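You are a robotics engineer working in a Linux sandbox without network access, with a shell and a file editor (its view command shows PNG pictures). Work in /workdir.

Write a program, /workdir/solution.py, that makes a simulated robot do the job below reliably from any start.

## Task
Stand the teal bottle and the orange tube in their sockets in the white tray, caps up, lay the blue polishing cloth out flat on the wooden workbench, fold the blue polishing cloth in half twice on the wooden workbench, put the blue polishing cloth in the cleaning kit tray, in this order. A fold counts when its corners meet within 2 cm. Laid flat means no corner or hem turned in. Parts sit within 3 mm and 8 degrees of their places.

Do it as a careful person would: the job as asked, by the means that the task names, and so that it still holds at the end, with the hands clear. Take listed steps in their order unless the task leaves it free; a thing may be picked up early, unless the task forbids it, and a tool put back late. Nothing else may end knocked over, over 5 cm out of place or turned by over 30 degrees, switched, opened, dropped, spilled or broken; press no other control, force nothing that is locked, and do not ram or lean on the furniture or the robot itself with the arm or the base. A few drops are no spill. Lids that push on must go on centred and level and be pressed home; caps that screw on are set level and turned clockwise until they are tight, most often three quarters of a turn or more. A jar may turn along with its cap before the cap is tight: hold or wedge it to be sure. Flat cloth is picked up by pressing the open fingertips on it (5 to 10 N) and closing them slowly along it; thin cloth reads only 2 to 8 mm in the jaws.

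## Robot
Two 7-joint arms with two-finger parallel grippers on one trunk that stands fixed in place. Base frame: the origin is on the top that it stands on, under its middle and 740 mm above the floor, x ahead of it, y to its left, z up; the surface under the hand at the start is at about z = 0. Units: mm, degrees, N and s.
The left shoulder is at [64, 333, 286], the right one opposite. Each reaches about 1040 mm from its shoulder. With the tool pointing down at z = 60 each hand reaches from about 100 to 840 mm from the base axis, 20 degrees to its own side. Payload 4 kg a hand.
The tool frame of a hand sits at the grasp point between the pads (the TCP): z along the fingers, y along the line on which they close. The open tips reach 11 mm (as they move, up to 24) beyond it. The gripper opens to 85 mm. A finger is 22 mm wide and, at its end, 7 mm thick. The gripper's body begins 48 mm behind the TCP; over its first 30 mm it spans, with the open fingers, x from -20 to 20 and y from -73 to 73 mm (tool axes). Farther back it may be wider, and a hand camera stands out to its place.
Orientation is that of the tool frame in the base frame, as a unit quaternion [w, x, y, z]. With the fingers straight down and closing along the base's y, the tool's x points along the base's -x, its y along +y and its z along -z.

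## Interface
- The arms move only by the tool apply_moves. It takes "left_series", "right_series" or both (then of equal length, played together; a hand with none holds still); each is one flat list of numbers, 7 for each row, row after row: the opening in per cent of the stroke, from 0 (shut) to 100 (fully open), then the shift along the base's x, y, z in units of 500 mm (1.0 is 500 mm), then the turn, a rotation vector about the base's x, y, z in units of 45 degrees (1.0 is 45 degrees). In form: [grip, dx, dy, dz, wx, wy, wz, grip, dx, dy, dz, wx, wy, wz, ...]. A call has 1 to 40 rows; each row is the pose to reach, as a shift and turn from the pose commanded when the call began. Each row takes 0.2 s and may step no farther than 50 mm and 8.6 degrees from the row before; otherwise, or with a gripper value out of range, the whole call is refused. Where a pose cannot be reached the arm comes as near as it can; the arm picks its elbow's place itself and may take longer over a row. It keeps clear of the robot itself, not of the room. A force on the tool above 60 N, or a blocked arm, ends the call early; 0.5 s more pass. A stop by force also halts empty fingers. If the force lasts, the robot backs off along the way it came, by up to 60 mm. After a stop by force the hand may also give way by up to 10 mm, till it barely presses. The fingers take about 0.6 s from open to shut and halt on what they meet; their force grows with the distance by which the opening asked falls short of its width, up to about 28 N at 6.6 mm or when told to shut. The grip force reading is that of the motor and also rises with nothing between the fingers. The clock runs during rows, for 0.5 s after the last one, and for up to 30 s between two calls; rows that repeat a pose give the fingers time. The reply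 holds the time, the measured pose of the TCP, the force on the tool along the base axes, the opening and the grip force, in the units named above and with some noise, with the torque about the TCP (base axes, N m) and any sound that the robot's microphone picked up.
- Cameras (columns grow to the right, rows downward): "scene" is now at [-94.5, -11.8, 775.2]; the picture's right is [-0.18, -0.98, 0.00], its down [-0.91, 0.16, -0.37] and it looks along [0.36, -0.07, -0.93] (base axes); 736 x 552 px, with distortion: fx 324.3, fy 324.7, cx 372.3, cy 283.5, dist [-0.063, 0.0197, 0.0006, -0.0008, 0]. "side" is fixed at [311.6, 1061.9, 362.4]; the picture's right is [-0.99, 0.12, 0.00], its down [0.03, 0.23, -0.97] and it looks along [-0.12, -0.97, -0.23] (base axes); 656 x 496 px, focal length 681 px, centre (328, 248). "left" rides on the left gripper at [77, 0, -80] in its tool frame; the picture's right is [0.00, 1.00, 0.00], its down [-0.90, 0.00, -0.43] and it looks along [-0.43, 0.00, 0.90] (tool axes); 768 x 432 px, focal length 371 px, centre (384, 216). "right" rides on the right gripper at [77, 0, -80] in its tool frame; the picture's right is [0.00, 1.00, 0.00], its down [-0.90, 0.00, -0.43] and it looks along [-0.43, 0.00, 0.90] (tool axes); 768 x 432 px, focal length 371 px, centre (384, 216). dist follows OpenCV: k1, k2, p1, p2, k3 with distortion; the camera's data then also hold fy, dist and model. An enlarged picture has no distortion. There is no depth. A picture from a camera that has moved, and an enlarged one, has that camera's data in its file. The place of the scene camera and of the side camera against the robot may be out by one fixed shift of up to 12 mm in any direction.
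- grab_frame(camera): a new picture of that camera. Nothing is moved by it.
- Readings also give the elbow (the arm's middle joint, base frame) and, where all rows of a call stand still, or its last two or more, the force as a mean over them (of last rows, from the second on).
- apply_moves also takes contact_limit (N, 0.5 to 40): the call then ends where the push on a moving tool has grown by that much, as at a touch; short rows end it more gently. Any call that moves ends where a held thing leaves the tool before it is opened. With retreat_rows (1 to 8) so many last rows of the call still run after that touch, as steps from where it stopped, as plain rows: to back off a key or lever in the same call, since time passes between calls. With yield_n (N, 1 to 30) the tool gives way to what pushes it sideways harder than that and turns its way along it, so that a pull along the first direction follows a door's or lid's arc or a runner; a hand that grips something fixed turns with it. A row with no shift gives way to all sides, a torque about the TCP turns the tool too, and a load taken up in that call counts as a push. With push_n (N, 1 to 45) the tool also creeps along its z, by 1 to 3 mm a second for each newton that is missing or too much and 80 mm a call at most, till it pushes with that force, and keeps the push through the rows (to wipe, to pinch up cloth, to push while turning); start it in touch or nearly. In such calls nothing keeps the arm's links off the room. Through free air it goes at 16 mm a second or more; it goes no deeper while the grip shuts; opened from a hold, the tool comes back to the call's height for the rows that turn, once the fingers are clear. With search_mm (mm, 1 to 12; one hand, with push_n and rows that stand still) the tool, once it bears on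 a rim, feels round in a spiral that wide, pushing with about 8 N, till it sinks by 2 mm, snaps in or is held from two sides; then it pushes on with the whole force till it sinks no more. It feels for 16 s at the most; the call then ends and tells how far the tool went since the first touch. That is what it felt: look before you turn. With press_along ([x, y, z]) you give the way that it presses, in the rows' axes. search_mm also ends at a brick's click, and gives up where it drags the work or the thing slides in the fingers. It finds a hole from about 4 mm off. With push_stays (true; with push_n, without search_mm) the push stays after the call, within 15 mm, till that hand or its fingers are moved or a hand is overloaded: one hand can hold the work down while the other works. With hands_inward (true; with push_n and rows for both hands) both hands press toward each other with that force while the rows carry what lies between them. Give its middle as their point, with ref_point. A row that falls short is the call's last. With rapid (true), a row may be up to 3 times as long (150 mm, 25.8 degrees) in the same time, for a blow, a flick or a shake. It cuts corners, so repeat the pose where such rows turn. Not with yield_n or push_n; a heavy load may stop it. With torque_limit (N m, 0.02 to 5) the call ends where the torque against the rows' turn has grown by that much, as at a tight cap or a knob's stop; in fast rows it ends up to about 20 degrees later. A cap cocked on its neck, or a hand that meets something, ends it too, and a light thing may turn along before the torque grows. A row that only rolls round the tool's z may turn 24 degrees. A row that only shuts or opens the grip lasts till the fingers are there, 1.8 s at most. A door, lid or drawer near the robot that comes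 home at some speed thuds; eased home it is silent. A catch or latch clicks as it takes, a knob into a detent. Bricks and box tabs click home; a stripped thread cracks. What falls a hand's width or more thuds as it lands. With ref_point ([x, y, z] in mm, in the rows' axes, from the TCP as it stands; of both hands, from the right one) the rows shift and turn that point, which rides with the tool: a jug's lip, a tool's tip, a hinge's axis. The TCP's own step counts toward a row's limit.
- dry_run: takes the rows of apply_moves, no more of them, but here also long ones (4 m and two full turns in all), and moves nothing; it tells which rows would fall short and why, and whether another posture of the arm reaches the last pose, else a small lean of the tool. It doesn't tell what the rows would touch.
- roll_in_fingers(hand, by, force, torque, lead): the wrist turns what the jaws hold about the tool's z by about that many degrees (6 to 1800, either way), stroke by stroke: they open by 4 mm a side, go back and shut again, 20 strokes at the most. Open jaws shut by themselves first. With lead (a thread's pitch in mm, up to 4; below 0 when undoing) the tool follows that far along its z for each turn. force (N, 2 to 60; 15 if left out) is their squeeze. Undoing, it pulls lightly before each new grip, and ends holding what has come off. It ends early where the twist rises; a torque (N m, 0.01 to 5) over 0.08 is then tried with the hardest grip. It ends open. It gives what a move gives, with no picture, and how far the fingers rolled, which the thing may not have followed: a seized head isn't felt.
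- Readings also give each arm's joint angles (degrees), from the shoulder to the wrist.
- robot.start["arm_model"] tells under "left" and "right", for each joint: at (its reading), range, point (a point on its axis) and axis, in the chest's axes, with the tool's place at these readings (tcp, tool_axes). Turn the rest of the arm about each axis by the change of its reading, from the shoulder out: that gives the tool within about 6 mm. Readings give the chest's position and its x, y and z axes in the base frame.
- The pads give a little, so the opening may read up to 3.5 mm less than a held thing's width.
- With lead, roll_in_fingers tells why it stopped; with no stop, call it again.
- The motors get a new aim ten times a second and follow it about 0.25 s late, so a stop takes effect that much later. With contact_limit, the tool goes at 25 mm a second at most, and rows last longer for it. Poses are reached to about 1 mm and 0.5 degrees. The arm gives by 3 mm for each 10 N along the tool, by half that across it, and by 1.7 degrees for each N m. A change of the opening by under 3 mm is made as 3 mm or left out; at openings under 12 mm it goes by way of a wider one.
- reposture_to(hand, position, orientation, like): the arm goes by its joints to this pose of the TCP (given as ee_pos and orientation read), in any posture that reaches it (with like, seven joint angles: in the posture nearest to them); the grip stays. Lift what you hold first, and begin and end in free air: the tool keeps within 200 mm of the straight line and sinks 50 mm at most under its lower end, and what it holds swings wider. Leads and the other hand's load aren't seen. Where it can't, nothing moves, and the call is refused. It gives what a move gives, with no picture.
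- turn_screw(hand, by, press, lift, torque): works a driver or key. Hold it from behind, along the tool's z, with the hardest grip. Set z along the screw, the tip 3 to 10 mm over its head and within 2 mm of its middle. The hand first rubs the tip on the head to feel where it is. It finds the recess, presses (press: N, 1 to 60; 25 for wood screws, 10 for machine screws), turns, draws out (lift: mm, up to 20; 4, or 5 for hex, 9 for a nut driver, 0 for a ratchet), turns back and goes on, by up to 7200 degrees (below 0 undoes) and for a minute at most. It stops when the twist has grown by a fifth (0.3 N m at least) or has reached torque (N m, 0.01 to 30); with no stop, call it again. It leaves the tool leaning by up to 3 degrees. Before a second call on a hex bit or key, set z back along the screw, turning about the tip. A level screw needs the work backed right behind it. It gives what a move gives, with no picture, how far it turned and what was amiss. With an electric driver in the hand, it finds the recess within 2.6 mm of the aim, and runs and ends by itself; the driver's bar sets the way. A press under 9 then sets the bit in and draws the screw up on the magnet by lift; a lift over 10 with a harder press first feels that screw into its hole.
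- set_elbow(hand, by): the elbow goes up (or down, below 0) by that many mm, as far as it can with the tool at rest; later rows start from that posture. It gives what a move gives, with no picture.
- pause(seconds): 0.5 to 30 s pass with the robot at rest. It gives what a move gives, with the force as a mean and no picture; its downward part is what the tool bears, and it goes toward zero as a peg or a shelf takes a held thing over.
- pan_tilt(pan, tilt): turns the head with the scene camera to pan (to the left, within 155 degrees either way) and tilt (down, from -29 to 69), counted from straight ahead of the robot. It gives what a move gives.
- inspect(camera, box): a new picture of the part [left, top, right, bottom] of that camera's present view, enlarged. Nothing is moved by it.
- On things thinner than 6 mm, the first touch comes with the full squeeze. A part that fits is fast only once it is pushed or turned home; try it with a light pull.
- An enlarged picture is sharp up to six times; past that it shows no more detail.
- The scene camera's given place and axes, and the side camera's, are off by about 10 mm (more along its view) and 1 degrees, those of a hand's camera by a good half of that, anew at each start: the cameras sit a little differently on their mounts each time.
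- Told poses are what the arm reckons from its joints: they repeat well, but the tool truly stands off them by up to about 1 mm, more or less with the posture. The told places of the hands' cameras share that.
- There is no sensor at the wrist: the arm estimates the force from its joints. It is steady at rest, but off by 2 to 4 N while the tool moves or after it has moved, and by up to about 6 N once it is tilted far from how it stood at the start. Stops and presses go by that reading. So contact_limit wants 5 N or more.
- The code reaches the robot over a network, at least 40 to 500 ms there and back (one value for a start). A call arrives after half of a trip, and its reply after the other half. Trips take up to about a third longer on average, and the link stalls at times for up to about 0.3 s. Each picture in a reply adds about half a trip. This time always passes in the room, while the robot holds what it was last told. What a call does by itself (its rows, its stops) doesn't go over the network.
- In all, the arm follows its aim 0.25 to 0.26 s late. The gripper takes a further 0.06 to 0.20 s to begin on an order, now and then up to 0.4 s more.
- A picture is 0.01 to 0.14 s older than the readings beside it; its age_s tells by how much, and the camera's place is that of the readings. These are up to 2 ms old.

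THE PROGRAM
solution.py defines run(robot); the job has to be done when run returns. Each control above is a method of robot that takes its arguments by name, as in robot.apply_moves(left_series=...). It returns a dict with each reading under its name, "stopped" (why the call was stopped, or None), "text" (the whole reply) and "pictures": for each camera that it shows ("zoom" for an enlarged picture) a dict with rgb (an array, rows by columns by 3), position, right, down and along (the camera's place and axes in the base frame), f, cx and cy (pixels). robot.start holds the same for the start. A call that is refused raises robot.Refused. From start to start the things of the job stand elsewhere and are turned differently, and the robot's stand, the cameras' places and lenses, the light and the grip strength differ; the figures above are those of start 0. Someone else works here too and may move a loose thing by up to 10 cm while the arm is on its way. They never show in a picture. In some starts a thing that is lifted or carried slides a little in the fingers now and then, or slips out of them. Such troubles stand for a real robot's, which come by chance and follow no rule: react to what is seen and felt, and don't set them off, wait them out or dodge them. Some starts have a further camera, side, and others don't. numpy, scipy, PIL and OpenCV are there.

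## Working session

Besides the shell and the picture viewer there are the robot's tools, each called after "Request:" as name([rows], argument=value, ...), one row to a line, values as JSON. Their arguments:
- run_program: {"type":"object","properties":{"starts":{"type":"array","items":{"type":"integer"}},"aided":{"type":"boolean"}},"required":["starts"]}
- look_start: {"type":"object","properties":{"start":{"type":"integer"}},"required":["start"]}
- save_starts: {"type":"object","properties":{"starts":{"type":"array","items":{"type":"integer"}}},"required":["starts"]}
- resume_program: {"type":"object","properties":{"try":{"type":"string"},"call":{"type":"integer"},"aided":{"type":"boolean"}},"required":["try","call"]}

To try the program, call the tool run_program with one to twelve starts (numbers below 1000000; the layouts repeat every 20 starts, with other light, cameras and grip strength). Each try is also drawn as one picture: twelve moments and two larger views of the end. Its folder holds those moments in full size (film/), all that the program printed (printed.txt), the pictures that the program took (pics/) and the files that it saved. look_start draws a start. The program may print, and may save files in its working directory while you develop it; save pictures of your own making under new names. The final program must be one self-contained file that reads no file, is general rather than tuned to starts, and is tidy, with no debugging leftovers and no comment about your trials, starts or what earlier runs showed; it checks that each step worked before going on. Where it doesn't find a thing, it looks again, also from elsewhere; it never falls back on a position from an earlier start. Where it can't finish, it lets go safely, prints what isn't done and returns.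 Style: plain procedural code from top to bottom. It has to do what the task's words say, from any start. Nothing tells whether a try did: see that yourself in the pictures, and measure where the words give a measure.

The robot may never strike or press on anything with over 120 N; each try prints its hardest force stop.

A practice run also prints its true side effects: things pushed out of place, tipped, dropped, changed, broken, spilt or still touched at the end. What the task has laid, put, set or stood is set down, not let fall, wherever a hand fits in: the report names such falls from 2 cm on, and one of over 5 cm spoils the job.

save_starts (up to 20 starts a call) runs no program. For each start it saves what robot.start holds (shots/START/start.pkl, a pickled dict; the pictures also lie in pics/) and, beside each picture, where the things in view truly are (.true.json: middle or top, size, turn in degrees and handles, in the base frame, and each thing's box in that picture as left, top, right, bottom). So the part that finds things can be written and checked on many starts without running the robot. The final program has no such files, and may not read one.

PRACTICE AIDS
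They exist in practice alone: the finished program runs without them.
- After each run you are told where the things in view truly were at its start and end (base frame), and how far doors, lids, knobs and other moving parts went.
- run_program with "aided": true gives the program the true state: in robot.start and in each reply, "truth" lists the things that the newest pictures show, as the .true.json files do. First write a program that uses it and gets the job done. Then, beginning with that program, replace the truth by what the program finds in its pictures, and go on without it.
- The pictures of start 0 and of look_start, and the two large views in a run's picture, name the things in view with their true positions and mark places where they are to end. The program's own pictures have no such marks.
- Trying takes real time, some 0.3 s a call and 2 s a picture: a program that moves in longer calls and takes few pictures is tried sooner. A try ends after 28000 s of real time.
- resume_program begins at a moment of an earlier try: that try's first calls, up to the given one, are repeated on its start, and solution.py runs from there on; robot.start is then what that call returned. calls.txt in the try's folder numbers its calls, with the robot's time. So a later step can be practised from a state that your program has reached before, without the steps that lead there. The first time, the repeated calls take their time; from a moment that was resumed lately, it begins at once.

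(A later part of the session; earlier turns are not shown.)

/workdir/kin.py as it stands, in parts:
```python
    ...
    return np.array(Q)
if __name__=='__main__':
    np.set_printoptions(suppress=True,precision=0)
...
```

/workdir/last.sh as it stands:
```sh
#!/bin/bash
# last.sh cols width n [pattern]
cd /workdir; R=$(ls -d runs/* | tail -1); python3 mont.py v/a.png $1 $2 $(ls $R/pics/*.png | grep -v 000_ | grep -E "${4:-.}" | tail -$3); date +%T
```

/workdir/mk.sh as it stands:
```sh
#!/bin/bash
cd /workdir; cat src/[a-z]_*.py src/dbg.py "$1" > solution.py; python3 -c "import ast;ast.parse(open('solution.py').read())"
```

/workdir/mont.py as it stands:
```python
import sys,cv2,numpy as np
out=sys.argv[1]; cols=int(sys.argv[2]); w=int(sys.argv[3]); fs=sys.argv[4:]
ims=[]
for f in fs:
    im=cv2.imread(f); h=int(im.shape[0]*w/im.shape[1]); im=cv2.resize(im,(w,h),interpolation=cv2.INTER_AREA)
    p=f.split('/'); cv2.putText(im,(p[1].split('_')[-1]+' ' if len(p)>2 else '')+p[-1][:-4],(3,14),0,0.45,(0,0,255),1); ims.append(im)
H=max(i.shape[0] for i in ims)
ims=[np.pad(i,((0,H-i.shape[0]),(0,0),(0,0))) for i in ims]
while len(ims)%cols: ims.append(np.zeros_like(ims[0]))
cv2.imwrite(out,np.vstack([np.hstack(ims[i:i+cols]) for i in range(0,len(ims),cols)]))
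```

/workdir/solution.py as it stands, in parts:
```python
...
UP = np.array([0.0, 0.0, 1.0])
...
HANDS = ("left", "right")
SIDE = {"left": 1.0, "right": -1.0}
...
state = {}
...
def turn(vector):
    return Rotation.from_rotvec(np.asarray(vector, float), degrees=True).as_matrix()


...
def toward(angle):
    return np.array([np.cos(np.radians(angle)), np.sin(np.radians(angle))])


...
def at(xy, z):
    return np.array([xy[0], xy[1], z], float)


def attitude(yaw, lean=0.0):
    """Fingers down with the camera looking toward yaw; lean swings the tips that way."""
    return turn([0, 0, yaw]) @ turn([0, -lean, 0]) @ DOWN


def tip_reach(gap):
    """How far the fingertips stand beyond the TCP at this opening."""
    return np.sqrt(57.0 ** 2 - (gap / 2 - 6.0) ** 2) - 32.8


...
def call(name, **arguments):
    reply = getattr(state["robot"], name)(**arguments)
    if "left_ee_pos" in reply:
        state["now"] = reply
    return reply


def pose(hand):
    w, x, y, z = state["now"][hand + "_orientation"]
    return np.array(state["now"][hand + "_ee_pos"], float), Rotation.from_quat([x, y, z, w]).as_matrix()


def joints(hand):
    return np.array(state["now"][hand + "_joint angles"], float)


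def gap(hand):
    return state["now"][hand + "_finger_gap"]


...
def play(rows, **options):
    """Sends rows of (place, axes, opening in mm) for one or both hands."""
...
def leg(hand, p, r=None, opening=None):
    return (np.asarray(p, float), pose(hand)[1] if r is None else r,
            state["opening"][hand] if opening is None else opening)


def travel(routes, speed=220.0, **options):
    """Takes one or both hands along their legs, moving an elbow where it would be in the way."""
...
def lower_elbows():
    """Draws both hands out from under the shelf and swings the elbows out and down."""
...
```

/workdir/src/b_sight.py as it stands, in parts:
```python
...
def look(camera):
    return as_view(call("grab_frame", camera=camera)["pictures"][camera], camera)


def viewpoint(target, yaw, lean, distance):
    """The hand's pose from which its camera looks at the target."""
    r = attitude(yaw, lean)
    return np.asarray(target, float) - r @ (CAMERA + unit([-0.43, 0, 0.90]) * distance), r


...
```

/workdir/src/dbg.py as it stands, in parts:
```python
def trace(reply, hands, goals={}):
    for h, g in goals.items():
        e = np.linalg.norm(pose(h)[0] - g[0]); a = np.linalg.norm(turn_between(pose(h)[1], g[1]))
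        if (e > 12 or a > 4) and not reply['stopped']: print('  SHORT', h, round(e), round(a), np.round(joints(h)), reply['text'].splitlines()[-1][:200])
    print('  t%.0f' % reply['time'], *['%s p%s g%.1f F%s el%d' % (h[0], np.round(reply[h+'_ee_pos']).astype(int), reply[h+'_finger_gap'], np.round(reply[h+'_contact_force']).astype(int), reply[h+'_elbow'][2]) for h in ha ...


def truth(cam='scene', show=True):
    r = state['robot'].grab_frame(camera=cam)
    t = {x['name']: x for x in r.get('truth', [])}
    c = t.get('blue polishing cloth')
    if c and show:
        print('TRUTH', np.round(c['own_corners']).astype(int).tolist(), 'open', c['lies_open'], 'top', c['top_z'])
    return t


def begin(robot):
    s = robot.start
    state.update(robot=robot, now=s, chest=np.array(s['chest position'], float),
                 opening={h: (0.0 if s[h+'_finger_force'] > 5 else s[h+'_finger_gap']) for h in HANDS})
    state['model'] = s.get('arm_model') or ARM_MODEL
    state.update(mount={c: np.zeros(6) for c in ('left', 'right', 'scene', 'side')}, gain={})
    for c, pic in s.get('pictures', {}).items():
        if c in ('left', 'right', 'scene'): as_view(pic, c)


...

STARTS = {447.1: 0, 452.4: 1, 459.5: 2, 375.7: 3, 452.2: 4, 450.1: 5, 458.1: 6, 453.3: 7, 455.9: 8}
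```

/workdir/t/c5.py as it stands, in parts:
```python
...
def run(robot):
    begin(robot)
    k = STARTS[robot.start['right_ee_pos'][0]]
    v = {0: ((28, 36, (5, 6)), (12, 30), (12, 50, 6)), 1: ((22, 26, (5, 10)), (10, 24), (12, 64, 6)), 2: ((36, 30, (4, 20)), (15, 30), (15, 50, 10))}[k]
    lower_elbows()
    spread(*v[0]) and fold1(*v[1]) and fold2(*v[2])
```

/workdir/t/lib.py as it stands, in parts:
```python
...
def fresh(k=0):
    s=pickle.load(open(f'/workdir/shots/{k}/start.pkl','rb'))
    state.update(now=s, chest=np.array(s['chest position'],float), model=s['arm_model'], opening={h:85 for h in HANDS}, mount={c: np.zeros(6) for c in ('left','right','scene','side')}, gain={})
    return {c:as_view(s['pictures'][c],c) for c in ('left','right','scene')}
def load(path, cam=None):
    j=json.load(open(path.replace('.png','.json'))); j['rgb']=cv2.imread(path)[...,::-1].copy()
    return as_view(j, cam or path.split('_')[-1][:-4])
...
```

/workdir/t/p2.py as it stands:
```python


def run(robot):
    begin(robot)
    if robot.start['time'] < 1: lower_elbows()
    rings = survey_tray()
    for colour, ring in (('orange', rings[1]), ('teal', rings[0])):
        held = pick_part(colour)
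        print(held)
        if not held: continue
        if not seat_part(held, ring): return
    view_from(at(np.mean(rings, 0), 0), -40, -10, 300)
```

```bash
cd /workdir && ./last.sh 3 600 12; head -40 runs/014_start0/printed.txt
```

```text
02:25:26
  t4 l p[230 520 200] g85.3 F[-1  0  2] el706 r p[ 229 -521  200] g85.3 F[1 4 1] el706 
  t9 l p[143 459 159] g85.3 F[1 0 1] el642 
  t14 l p[261 480 201] g85.3 F[ 1 -1  1] el466 
  t18 r p[ 165 -429  158] g85.3 F[1 1 2] el641 
  t22 r p[ 260 -480  201] g85.3 F[-1  5  0] el467 
  t24 r p[ 329 -420  245] g85.3 F[-2  0 -3] el520 
  t26 r p[ 368 -393  127] g85.3 F[-1  2  1] el444 
  ring 0 [ 302.1 -484.6   30. ] 2.68
  ring 1 [ 391.1 -483.1   30. ] 2.0
  t30 r p[ 331 -592  139] g85.3 F[0 3 1] el413 
  ring 0 [ 298.8 -485.3   30. ] 2.85
  ring 1 [ 388.3 -484.    30. ] 2.24
  t34 r p[ 371 -518  112] g85.3 F[-1  0  1] el395 
  ring 0 [ 302.6 -487.4   30. ] 2.9
  ring 1 [ 391.7 -486.4   30. ] 3.01
  t38 r p[ 386 -486  138] g85.3 F[0 2 0] el568 
  ring 0 [ 301.6 -489.5   30. ] 2.47
  ring 1 [ 391.1 -488.2   30. ] 3.1
  mount [-1.   -1.16  1.35  0.07 -0.36  0.67] [[299.5, -486.9, 27.7], [389.2, -486.8, 27.3]] 0.15
  elbow right -50 16 16
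  t45 r p[ 348 -230  245] g85.3 F[-1  0  0] el509 
  t49 r p[ 329 -238   97] g85.3 F[0 1 0] el538 
  part {'foot': array([ 329.60268266, -237.75418975]), 'axis': array([-0.00552645,  0.99998473]), 'radius': np.float64(9.0), 'length': np.float64(50.79998779296875)}
  elbow right -50 5 5
  t53 r p[ 329 -191   58] g43.9 F[-1  2  0] el538 
  t55 r p[ 329 -191   28] g43.9 F[-1  2  3] el516 
  t56 r p[ 329 -191   28] g18.7 F[-1  2  2] el517 
{'spot': array([ 329.38162455, -197.75480059,    9.        ]), 'yaw': np.float64(-89.68335596747204), 'lean': 20.0, 'beyond': np.float64(20.143337166389717), 'height': 40.0, 'radius': np.float64(9.0)}
  elbow right -50 3 3
  t60 r p[ 329 -191  138] g18.7 F[0 2 0] el546 
  elbow right -50 11 18
  t64 r p[ 389 -487  191] g18.7 F[1 1 1] el254 
  elbow right 150 6 7
  t68 r p[ 386 -499  123] g18.7 F[1 2 1] el213 
  elbow right 50 1 1
  t71 r p[ 384 -506   88] g18.7 F[4 0 2] el240 
  t74 r p[ 384 -504   52] g18.7 F[4 0 1] el219 
  left [-0.4  0.7  0.7]
  t76 r p[ 384 -504   52] g36.4 F[3 1 1] el220 
  t79 r p[ 389 -488  210] g84.7 F[2 4 0] el528 
```

View /workdir/v/a.png

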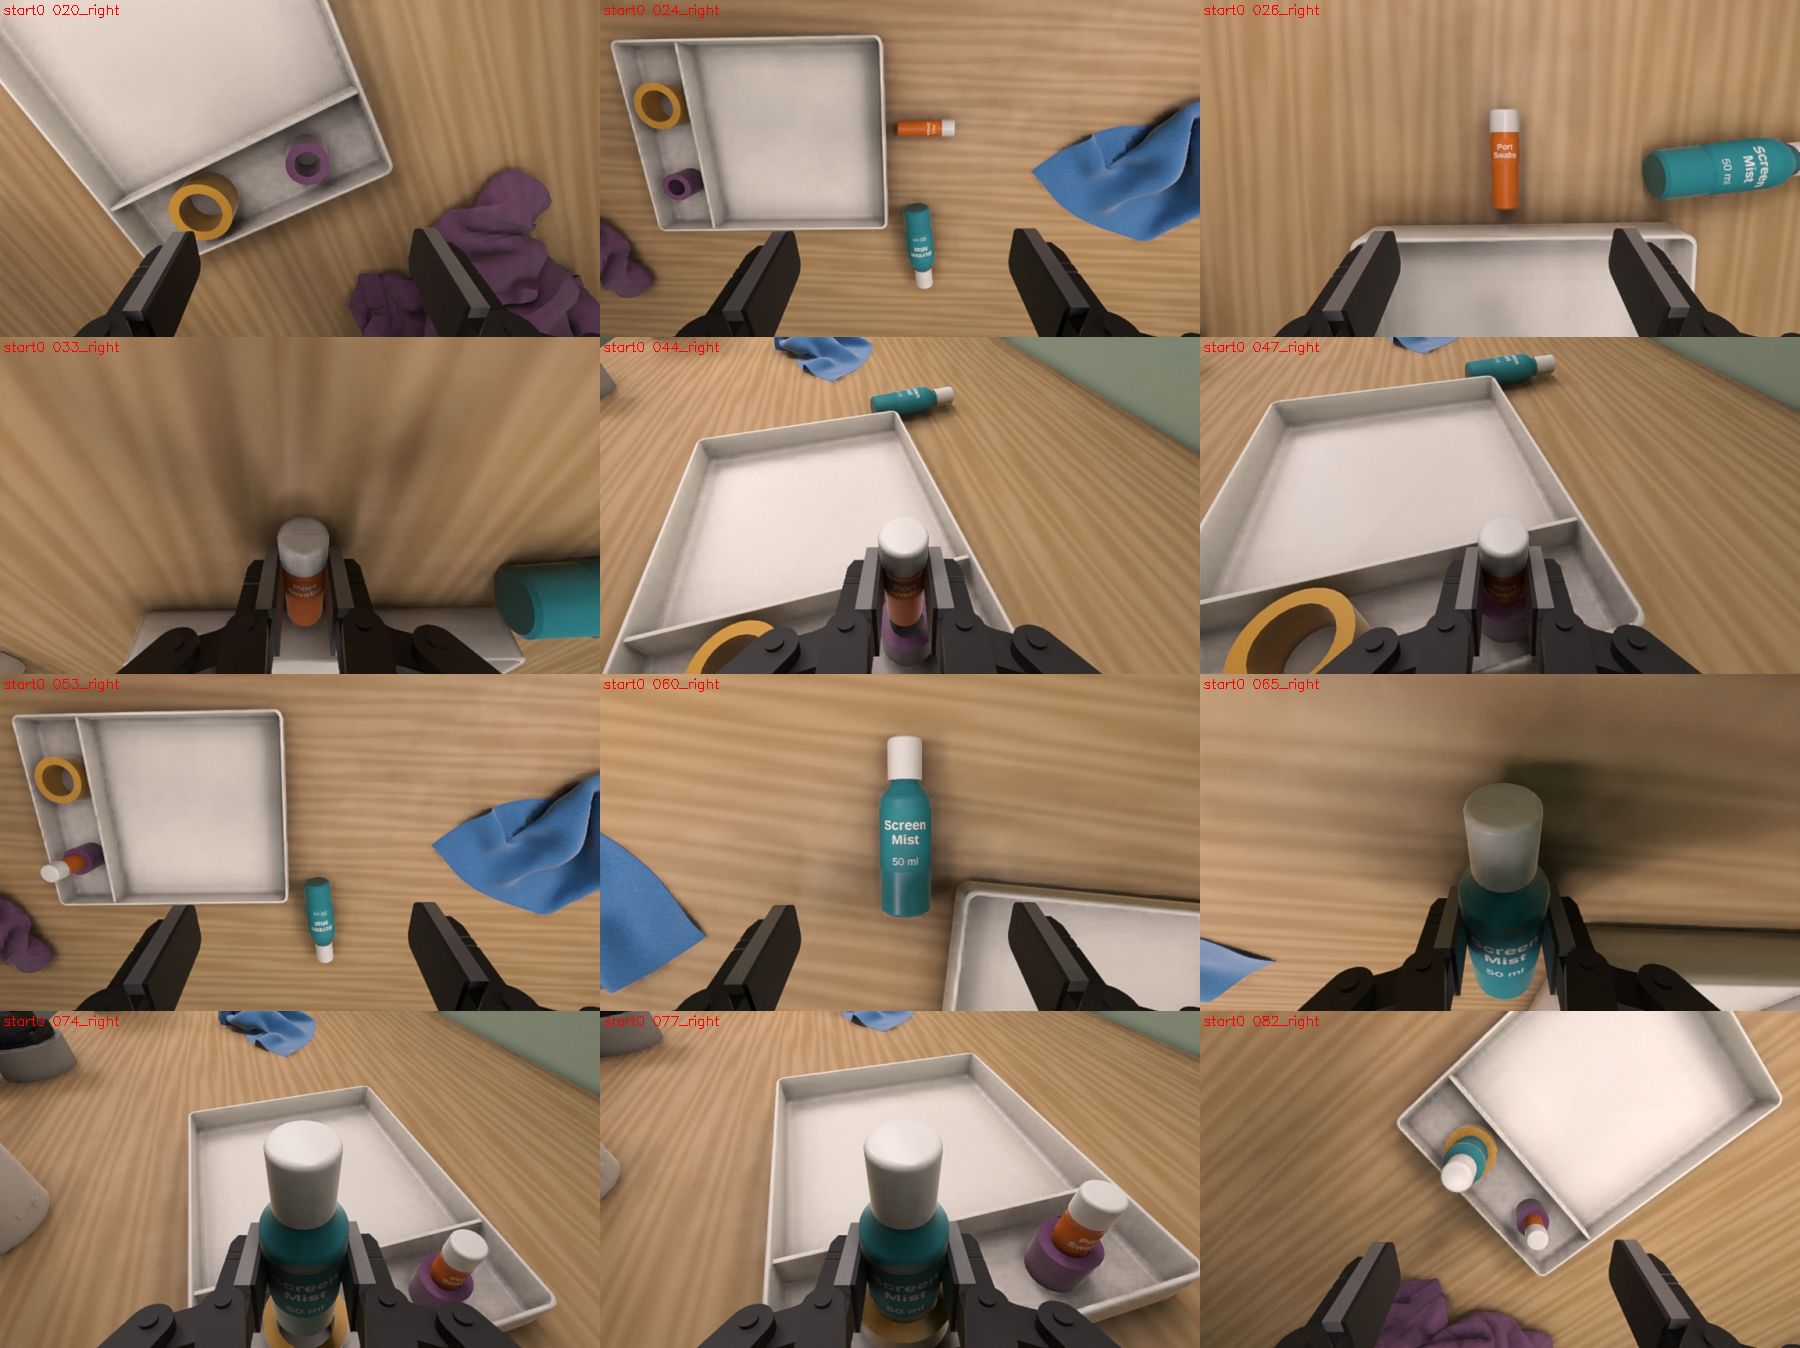

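View /workdir/runs/014_start0/film.png

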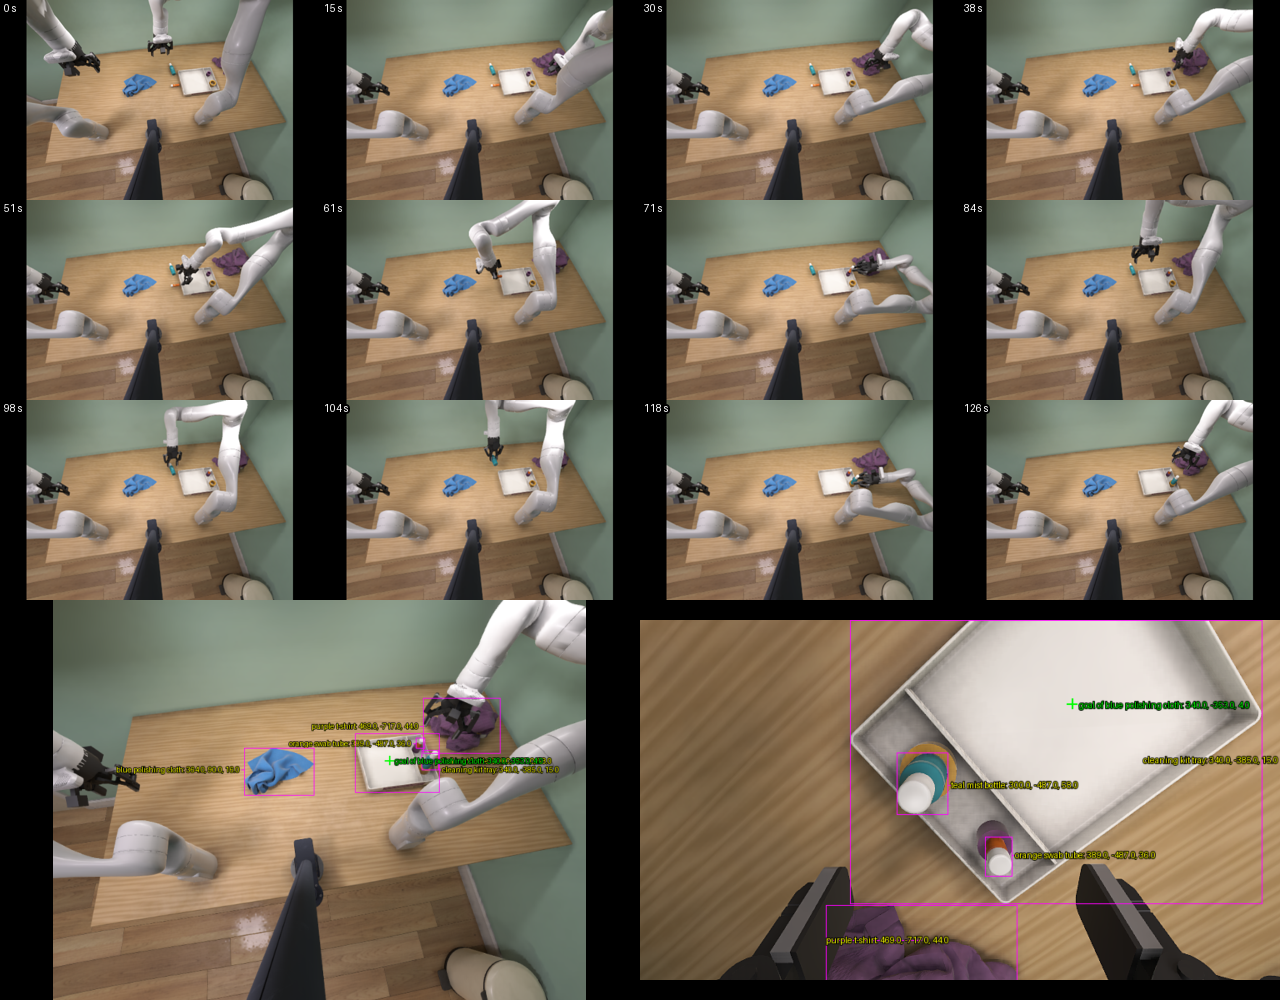

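```bash
cd /workdir
python3 - <<'EOF'
import pickle
m={}
for k in range(20):
    s=pickle.load(open(f'/workdir/shots/{k}/start.pkl','rb')); m[(round(float(s['right_ee_pos'][0]),1),round(float(s['left_ee_pos'][0]),1))]=k
print(m)
p='/workdir/src/dbg.py'; s=open(p).read()
s=s[:s.index('STARTS =')]+'STARTS = '+repr(m)+'''


def which():
    s = state['robot'].start
    return min(STARTS.items(), key=lambda kv: abs(kv[0][0] - s['right_ee_pos'][0]) + abs(kv[0][1] - s['left_ee_pos'][0]))[1]


_call = call
def call(name, **arguments):
    reply = _call(name, **arguments)
    if name == 'grab_frame':
        for c in reply.get('truth', []):
            if c['name'] == 'blue polishing cloth':
                state['true'] = np.array(c['own_corners'], float)
                print('TRUTH', np.round(c['own_corners']).astype(int).tolist(), 'open', c['lies_open'], 'top', c['top_z'])
    return reply
'''
a=s.index('def truth('); b=s.index('def begin(')
s=s[:a]+s[b:]
open(p,'w').write(s)
EOF
cat > t/fake.py <<'EOF'
"""kinematics-only stand-in robot: checks postures of solution.py offline"""
import sys,pickle,numpy as np
from scipy.spatial.transform import Rotation
G={}; exec(open('/workdir/solution.py').read(),G)
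class Fake:
    class Refused(Exception): pass
    def __init__(s,k,truths):
        s.start=pickle.load(open(f'/workdir/shots/{k}/start.pkl','rb')); s.now=dict(s.start); s.truths=truths; s.t=0
    def setq(s,h,q):
        p,r,P,A=G['forward'](h,q); x,y,z,w=Rotation.from_matrix(r).as_quat()
        s.now.update({h+'_joint angles':q,h+'_ee_pos':p,h+'_orientation':[w,x,y,z],h+'_elbow':P[3]})
    def rep(s,dt): s.t+=dt; s.now['time']=s.t; s.now['stopped']=None; s.now['text']=''; return dict(s.now)
    def apply_moves(s,**kw):
        for h in G['HANDS']:
            if h+'_series' in kw:
                rows=np.array(kw[h+'_series']).reshape(-1,7); p,r=G['pose'](h); q=G['joints'](h)
                last=np.zeros(7)
                for x in rows:
                    assert np.linalg.norm(x[1:4]-last[1:4])*500<=50 and np.linalg.norm(G['turn_between'](G['turn'](last[4:]*45),G['turn'](x[4:]*45)))<=8.6,'step'
                    last=x; q=G['follow'](h,q,(p+x[1:4]*500,G['turn'](x[4:]*45)@r))
                s.setq(h,q); s.now[h+'_finger_gap']=max(2.3,rows[-1,0]*.85)
        return s.rep(len(rows)*.2+.8)
    def set_elbow(s,hand,by): s.setq(hand,G['swung'](hand,G['joints'](hand),by)); return s.rep(2)
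    def reposture_to(s,hand,like,**k): s.setq(hand,np.array(like)); return s.rep(4)
    def pause(s,seconds): return s.rep(seconds)
    def grab_frame(s,camera):
        c=s.truths[0] if camera!='scene' or len(s.truths)==1 else s.truths.pop(0)
        return {'pictures':{camera:s.start['pictures'][camera]},'truth':[{'name':'blue polishing cloth','own_corners':c,'lies_open':0,'top_z':0}]}
if __name__=='__main__':
    G['run'](Fake(int(sys.argv[1]) if len(sys.argv)>1 else 0,[[[296,162,13],[351,89,1],[385,-76,1],[431,176,1]],[[260,170,0],[260,-130,0],[560,-130,0],[560,170,0]],[[490,170,0],[490,-130,0],[490,-130,0],[490,170,0]]]))
EOF
cat > src/d_cloth.py <<'EOF'
# ------------------------------------------------------------------- cloth

def tipped(r, way, angle):
    """The attitude with the wrist tipped toward that way."""
    return turn(np.cross(UP, at(way, 0)) * angle) @ r


def tip_leg(hand, tip, r, opening=None):
    """A leg given by the place of the fingertips."""
    opening = state["opening"][hand] if opening is None else opening
    return leg(hand, np.asarray(tip, float) - r[:, 2] * tip_reach(opening), r, opening)


def tip_of(hand):
    p, r = pose(hand)
    return p + r[:, 2] * tip_reach(gap(hand))


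def pinch(spots, width, push=6.0, step=8.0):
    """Presses the open fingertips on the cloth and closes them along it."""
    travel({hand: [tip_leg(hand, at(xy, 80), r, width), tip_leg(hand, at(xy, 6 + 11 * abs(r[2, 0])), r, width)]
            for hand, (xy, r) in spots.items()})
    openings = [width] * 4 + list(np.linspace(width, 12, int((width - 12) / step) + 1))[1:] + [0] * 3
    play({hand: [(*pose(hand), opening) for opening in openings] for hand in spots}, push_n=push)


EOF
cat > t/s1.py <<'EOF'


def overview(c=(410, 20)):
    p, r = viewpoint(at(np.array(c) + [0, -110], 0), -100, -40, 430)
    travel({'right': [leg('right', p, r, 85)], 'left': [leg('left', [330, 330, 200], attitude(0), 85)]})
    return look('right')


def spread(s, w, push, step, tilt, inward, mode, xe=545, yc=20):
    look('scene'); C = state['true']
    bl, br = toward(-138), toward(92)
    pinch({'left': (C[3, :2] + s * bl, attitude(-48)), 'right': (C[2, :2] + s * br, attitude(2))}, w, push, step)
    hw = 150 - (s + w / 2) * 0.707 + 2
    X = np.array([1., 0])
    R = {h: attitude(-45 * SIDE[h]) for h in HANDS}
    if travel({h: [leg(h, at(pose(h)[0], 110)), tip_leg(h, [320, yc + SIDE[h] * hw, 200], tipped(R[h], X, 20)), tip_leg(h, [225, yc + SIDE[h] * hw, 275], tipped(R[h], X, 36))] for h in HANDS}, speed=150): return
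    look('side')
    travel({h: [tip_leg(h, [x, yc + SIDE[h] * hw, z], tipped(R[h], X, a)) for x, z, a in ((280, 215, 28), (450, 55, 10), (xe, 28, tilt))] for h in HANDS}, speed=130)
    look('side')
    out = {h: at(toward(45 * SIDE[h]), 0) for h in HANDS}
    travel({h: [tip_leg(h, at(tip_of(h) - inward * out[h], 5 + abs(tilt) * 0.15), pose(h)[1])] for h in HANDS}, speed=60)
    if mode == 'rev':
        play({h: [(*pose(h), 0)] * 3 + [(pose(h)[0] + out[h] * (o / 2 + inward * o / w), pose(h)[1], o) for o in np.linspace(12, w + 6, 6)] for h in HANDS}, push_n=5)
    else:
        play({h: [(*pose(h), 24)] for h in HANDS})
    travel({h: [leg(h, at(pose(h)[0], 90))] for h in HANDS})
    look('left'); look('right')
    overview()


VARIANTS = [(35, 50, 6, 5, 0, 0, 'rev'), (35, 50, 6, 9, 0, 15, 'rev'), (35, 50, 6, 18, 0, 15, 'air'), (45, 50, 6, 9, 0, 20, 'rev'),
            (25, 44, 8, 8, 0, 0, 'rev'), (25, 44, 8, 16, 0, 15, 'rev'), (15, 50, 6, 9, 0, 0, 'air'), (15, 50, 6, 18, 0, 15, 'rev'),
            (15, 50, 8, 9, 25, 0, 'air'), (30, 40, 10, 9, 0, 15, 'rev'), (35, 50, 8, 9, -15, 0, 'rev'), (20, 36, 10, 8, 0, 10, 'rev')]


def run(robot):
    begin(robot)
    v = VARIANTS[which() % 12]
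    print('VARIANT', v)
    lower_elbows()
    spread(*v)
EOF
./mk.sh t/s1.py; python3 t/fake.py 0; python3 t/fake.py 10 | tail -12
```

```text
{(447.1, 277.9): 0, (452.4, 453.1): 1, (459.5, 485.6): 2, (375.7, 451.9): 3, (452.2, 422.3): 4, (450.1, 402.2): 5, (458.1, 466.6): 6, (453.3, 301.3): 7, (455.9, 416.0): 8, (451.4, 491.3): 9, (455.4, 495.7): 10, (449.1, 452.9): 11, (374.7, 456.7): 12, (375.4, 511.6): 13, (373.0, 452.8): 14, (457.7, 450.5): 15, (375.9, 459.7): 16, (361.8, 403.1): 17, (454.5, 472.7): 18, (370.9, 459.3): 19}
VARIANT (35, 50, 6, 5, 0, 0, 'rev')
  t3 l p[230 521 200] g85.0 F[0 0 0] el706 r p[ 230 -520  200] g85.0 F[0 0 0] el706 
  t7 l p[146 463 160] g85.0 F[0 0 0] el645 
  t11 l p[261 480 201] g85.0 F[0 0 0] el468 
  t15 r p[ 166 -429  158] g85.0 F[0 0 0] el641 
  t19 r p[ 261 -480  201] g85.0 F[0 0 0] el468 
TRUTH [[296, 162, 13], [351, 89, 1], [385, -76, 1], [431, 176, 1]] open 0 top 0
  elbow right -50 13 13
  t25 l p[405 153  27] g50.0 F[0 0 0] el401 r p[384 -41  27] g50.0 F[0 0 0] el434 
  t28 l p[405 153  27] g2.3 F[0 0 0] el401 r p[384 -41  27] g2.3 F[0 0 0] el434 
  t32 l p[239 130 294] g2.3 F[0 0 0] el492 r p[239 -90 294] g2.3 F[0 0 0] el459 
TRUTH [[260, 170, 0], [260, -130, 0], [560, -130, 0], [560, 170, 0]] open 0 top 0
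  t36 l p[545 130  52] g2.3 F[0 0 0] el390 r p[545 -90  52] g2.3 F[0 0 0] el361 
TRUTH [[260, 170, 0], [260, -130, 0], [560, -130, 0], [560, 170, 0]] open 0 top 0
  t37 l p[545 130  29] g2.3 F[0 0 0] el376 r p[545 -90  29] g2.3 F[0 0 0] el347 
  t40 l p[565 149  29] g56.0 F[0 0 0] el373 r p[ 565 -109   29] g56.0 F[0 0 0] el345 
  t41 l p[565 149  90] g56.0 F[0 0 0] el409 r p[ 565 -109   90] g56.0 F[0 0 0] el382 
TRUTH [[260, 170, 0], [260, -130, 0], [560, -130, 0], [560, 170, 0]] open 0 top 0
TRUTH [[260, 170, 0], [260, -130, 0], [560, -130, 0], [560, 170, 0]] open 0 top 0
  t45 r p[ 427 -183  260] g85.0 F[0 0 0] el480 l p[379 292 177] g85.0 F[0 0 0] el524 
  t46 r p[ 390 -203  306] g85.0 F[0 0 0] el537 l p[330 330 200] g85.0 F[0 0 0] el546 
TRUTH [[260, 170, 0], [260, -130, 0], [560, -130, 0], [560, 170, 0]] open 0 top 0
  t31 l p[239 130 294] g2.3 F[0 0 0] el492 r p[239 -90 294] g2.3 F[0 0 0] el459 
TRUTH [[260, 170, 0], [260, -130, 0], [560, -130, 0], [560, 170, 0]] open 0 top 0
  t35 l p[539 130  51] g2.3 F[0 0 0] el420 r p[539 -90  51] g2.3 F[0 0 0] el387 
TRUTH [[260, 170, 0], [260, -130, 0], [560, -130, 0], [560, 170, 0]] open 0 top 0
  t37 l p[539 130  30] g2.3 F[0 0 0] el407 r p[539 -90  30] g2.3 F[0 0 0] el373 
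  t39 l p[559 149  30] g56.0 F[0 0 0] el404 r p[ 559 -109   30] g56.0 F[0 0 0] el371 
  t40 l p[559 149  90] g56.0 F[0 0 0] el441 r p[ 559 -109   90] g56.0 F[0 0 0] el409 
TRUTH [[260, 170, 0], [260, -130, 0], [560, -130, 0], [560, 170, 0]] open 0 top 0
TRUTH [[260, 170, 0], [260, -130, 0], [560, -130, 0], [560, 170, 0]] open 0 top 0
  t44 r p[ 432 -180  252] g85.0 F[0 0 0] el474 l p[387 285 173] g85.0 F[0 0 0] el528 
  t46 r p[ 390 -203  306] g85.0 F[0 0 0] el515 l p[330 330 200] g85.0 F[0 0 0] el542 
TRUTH [[260, 170, 0], [260, -130, 0], [560, -130, 0], [560, 170, 0]] open 0 top 0
```

```bash
cd /workdir && sed -i 's/\* 0.707 + 2/* 0.707 - 1/' t/s1.py && ./mk.sh t/s1.py
```

```text
(no output)
```

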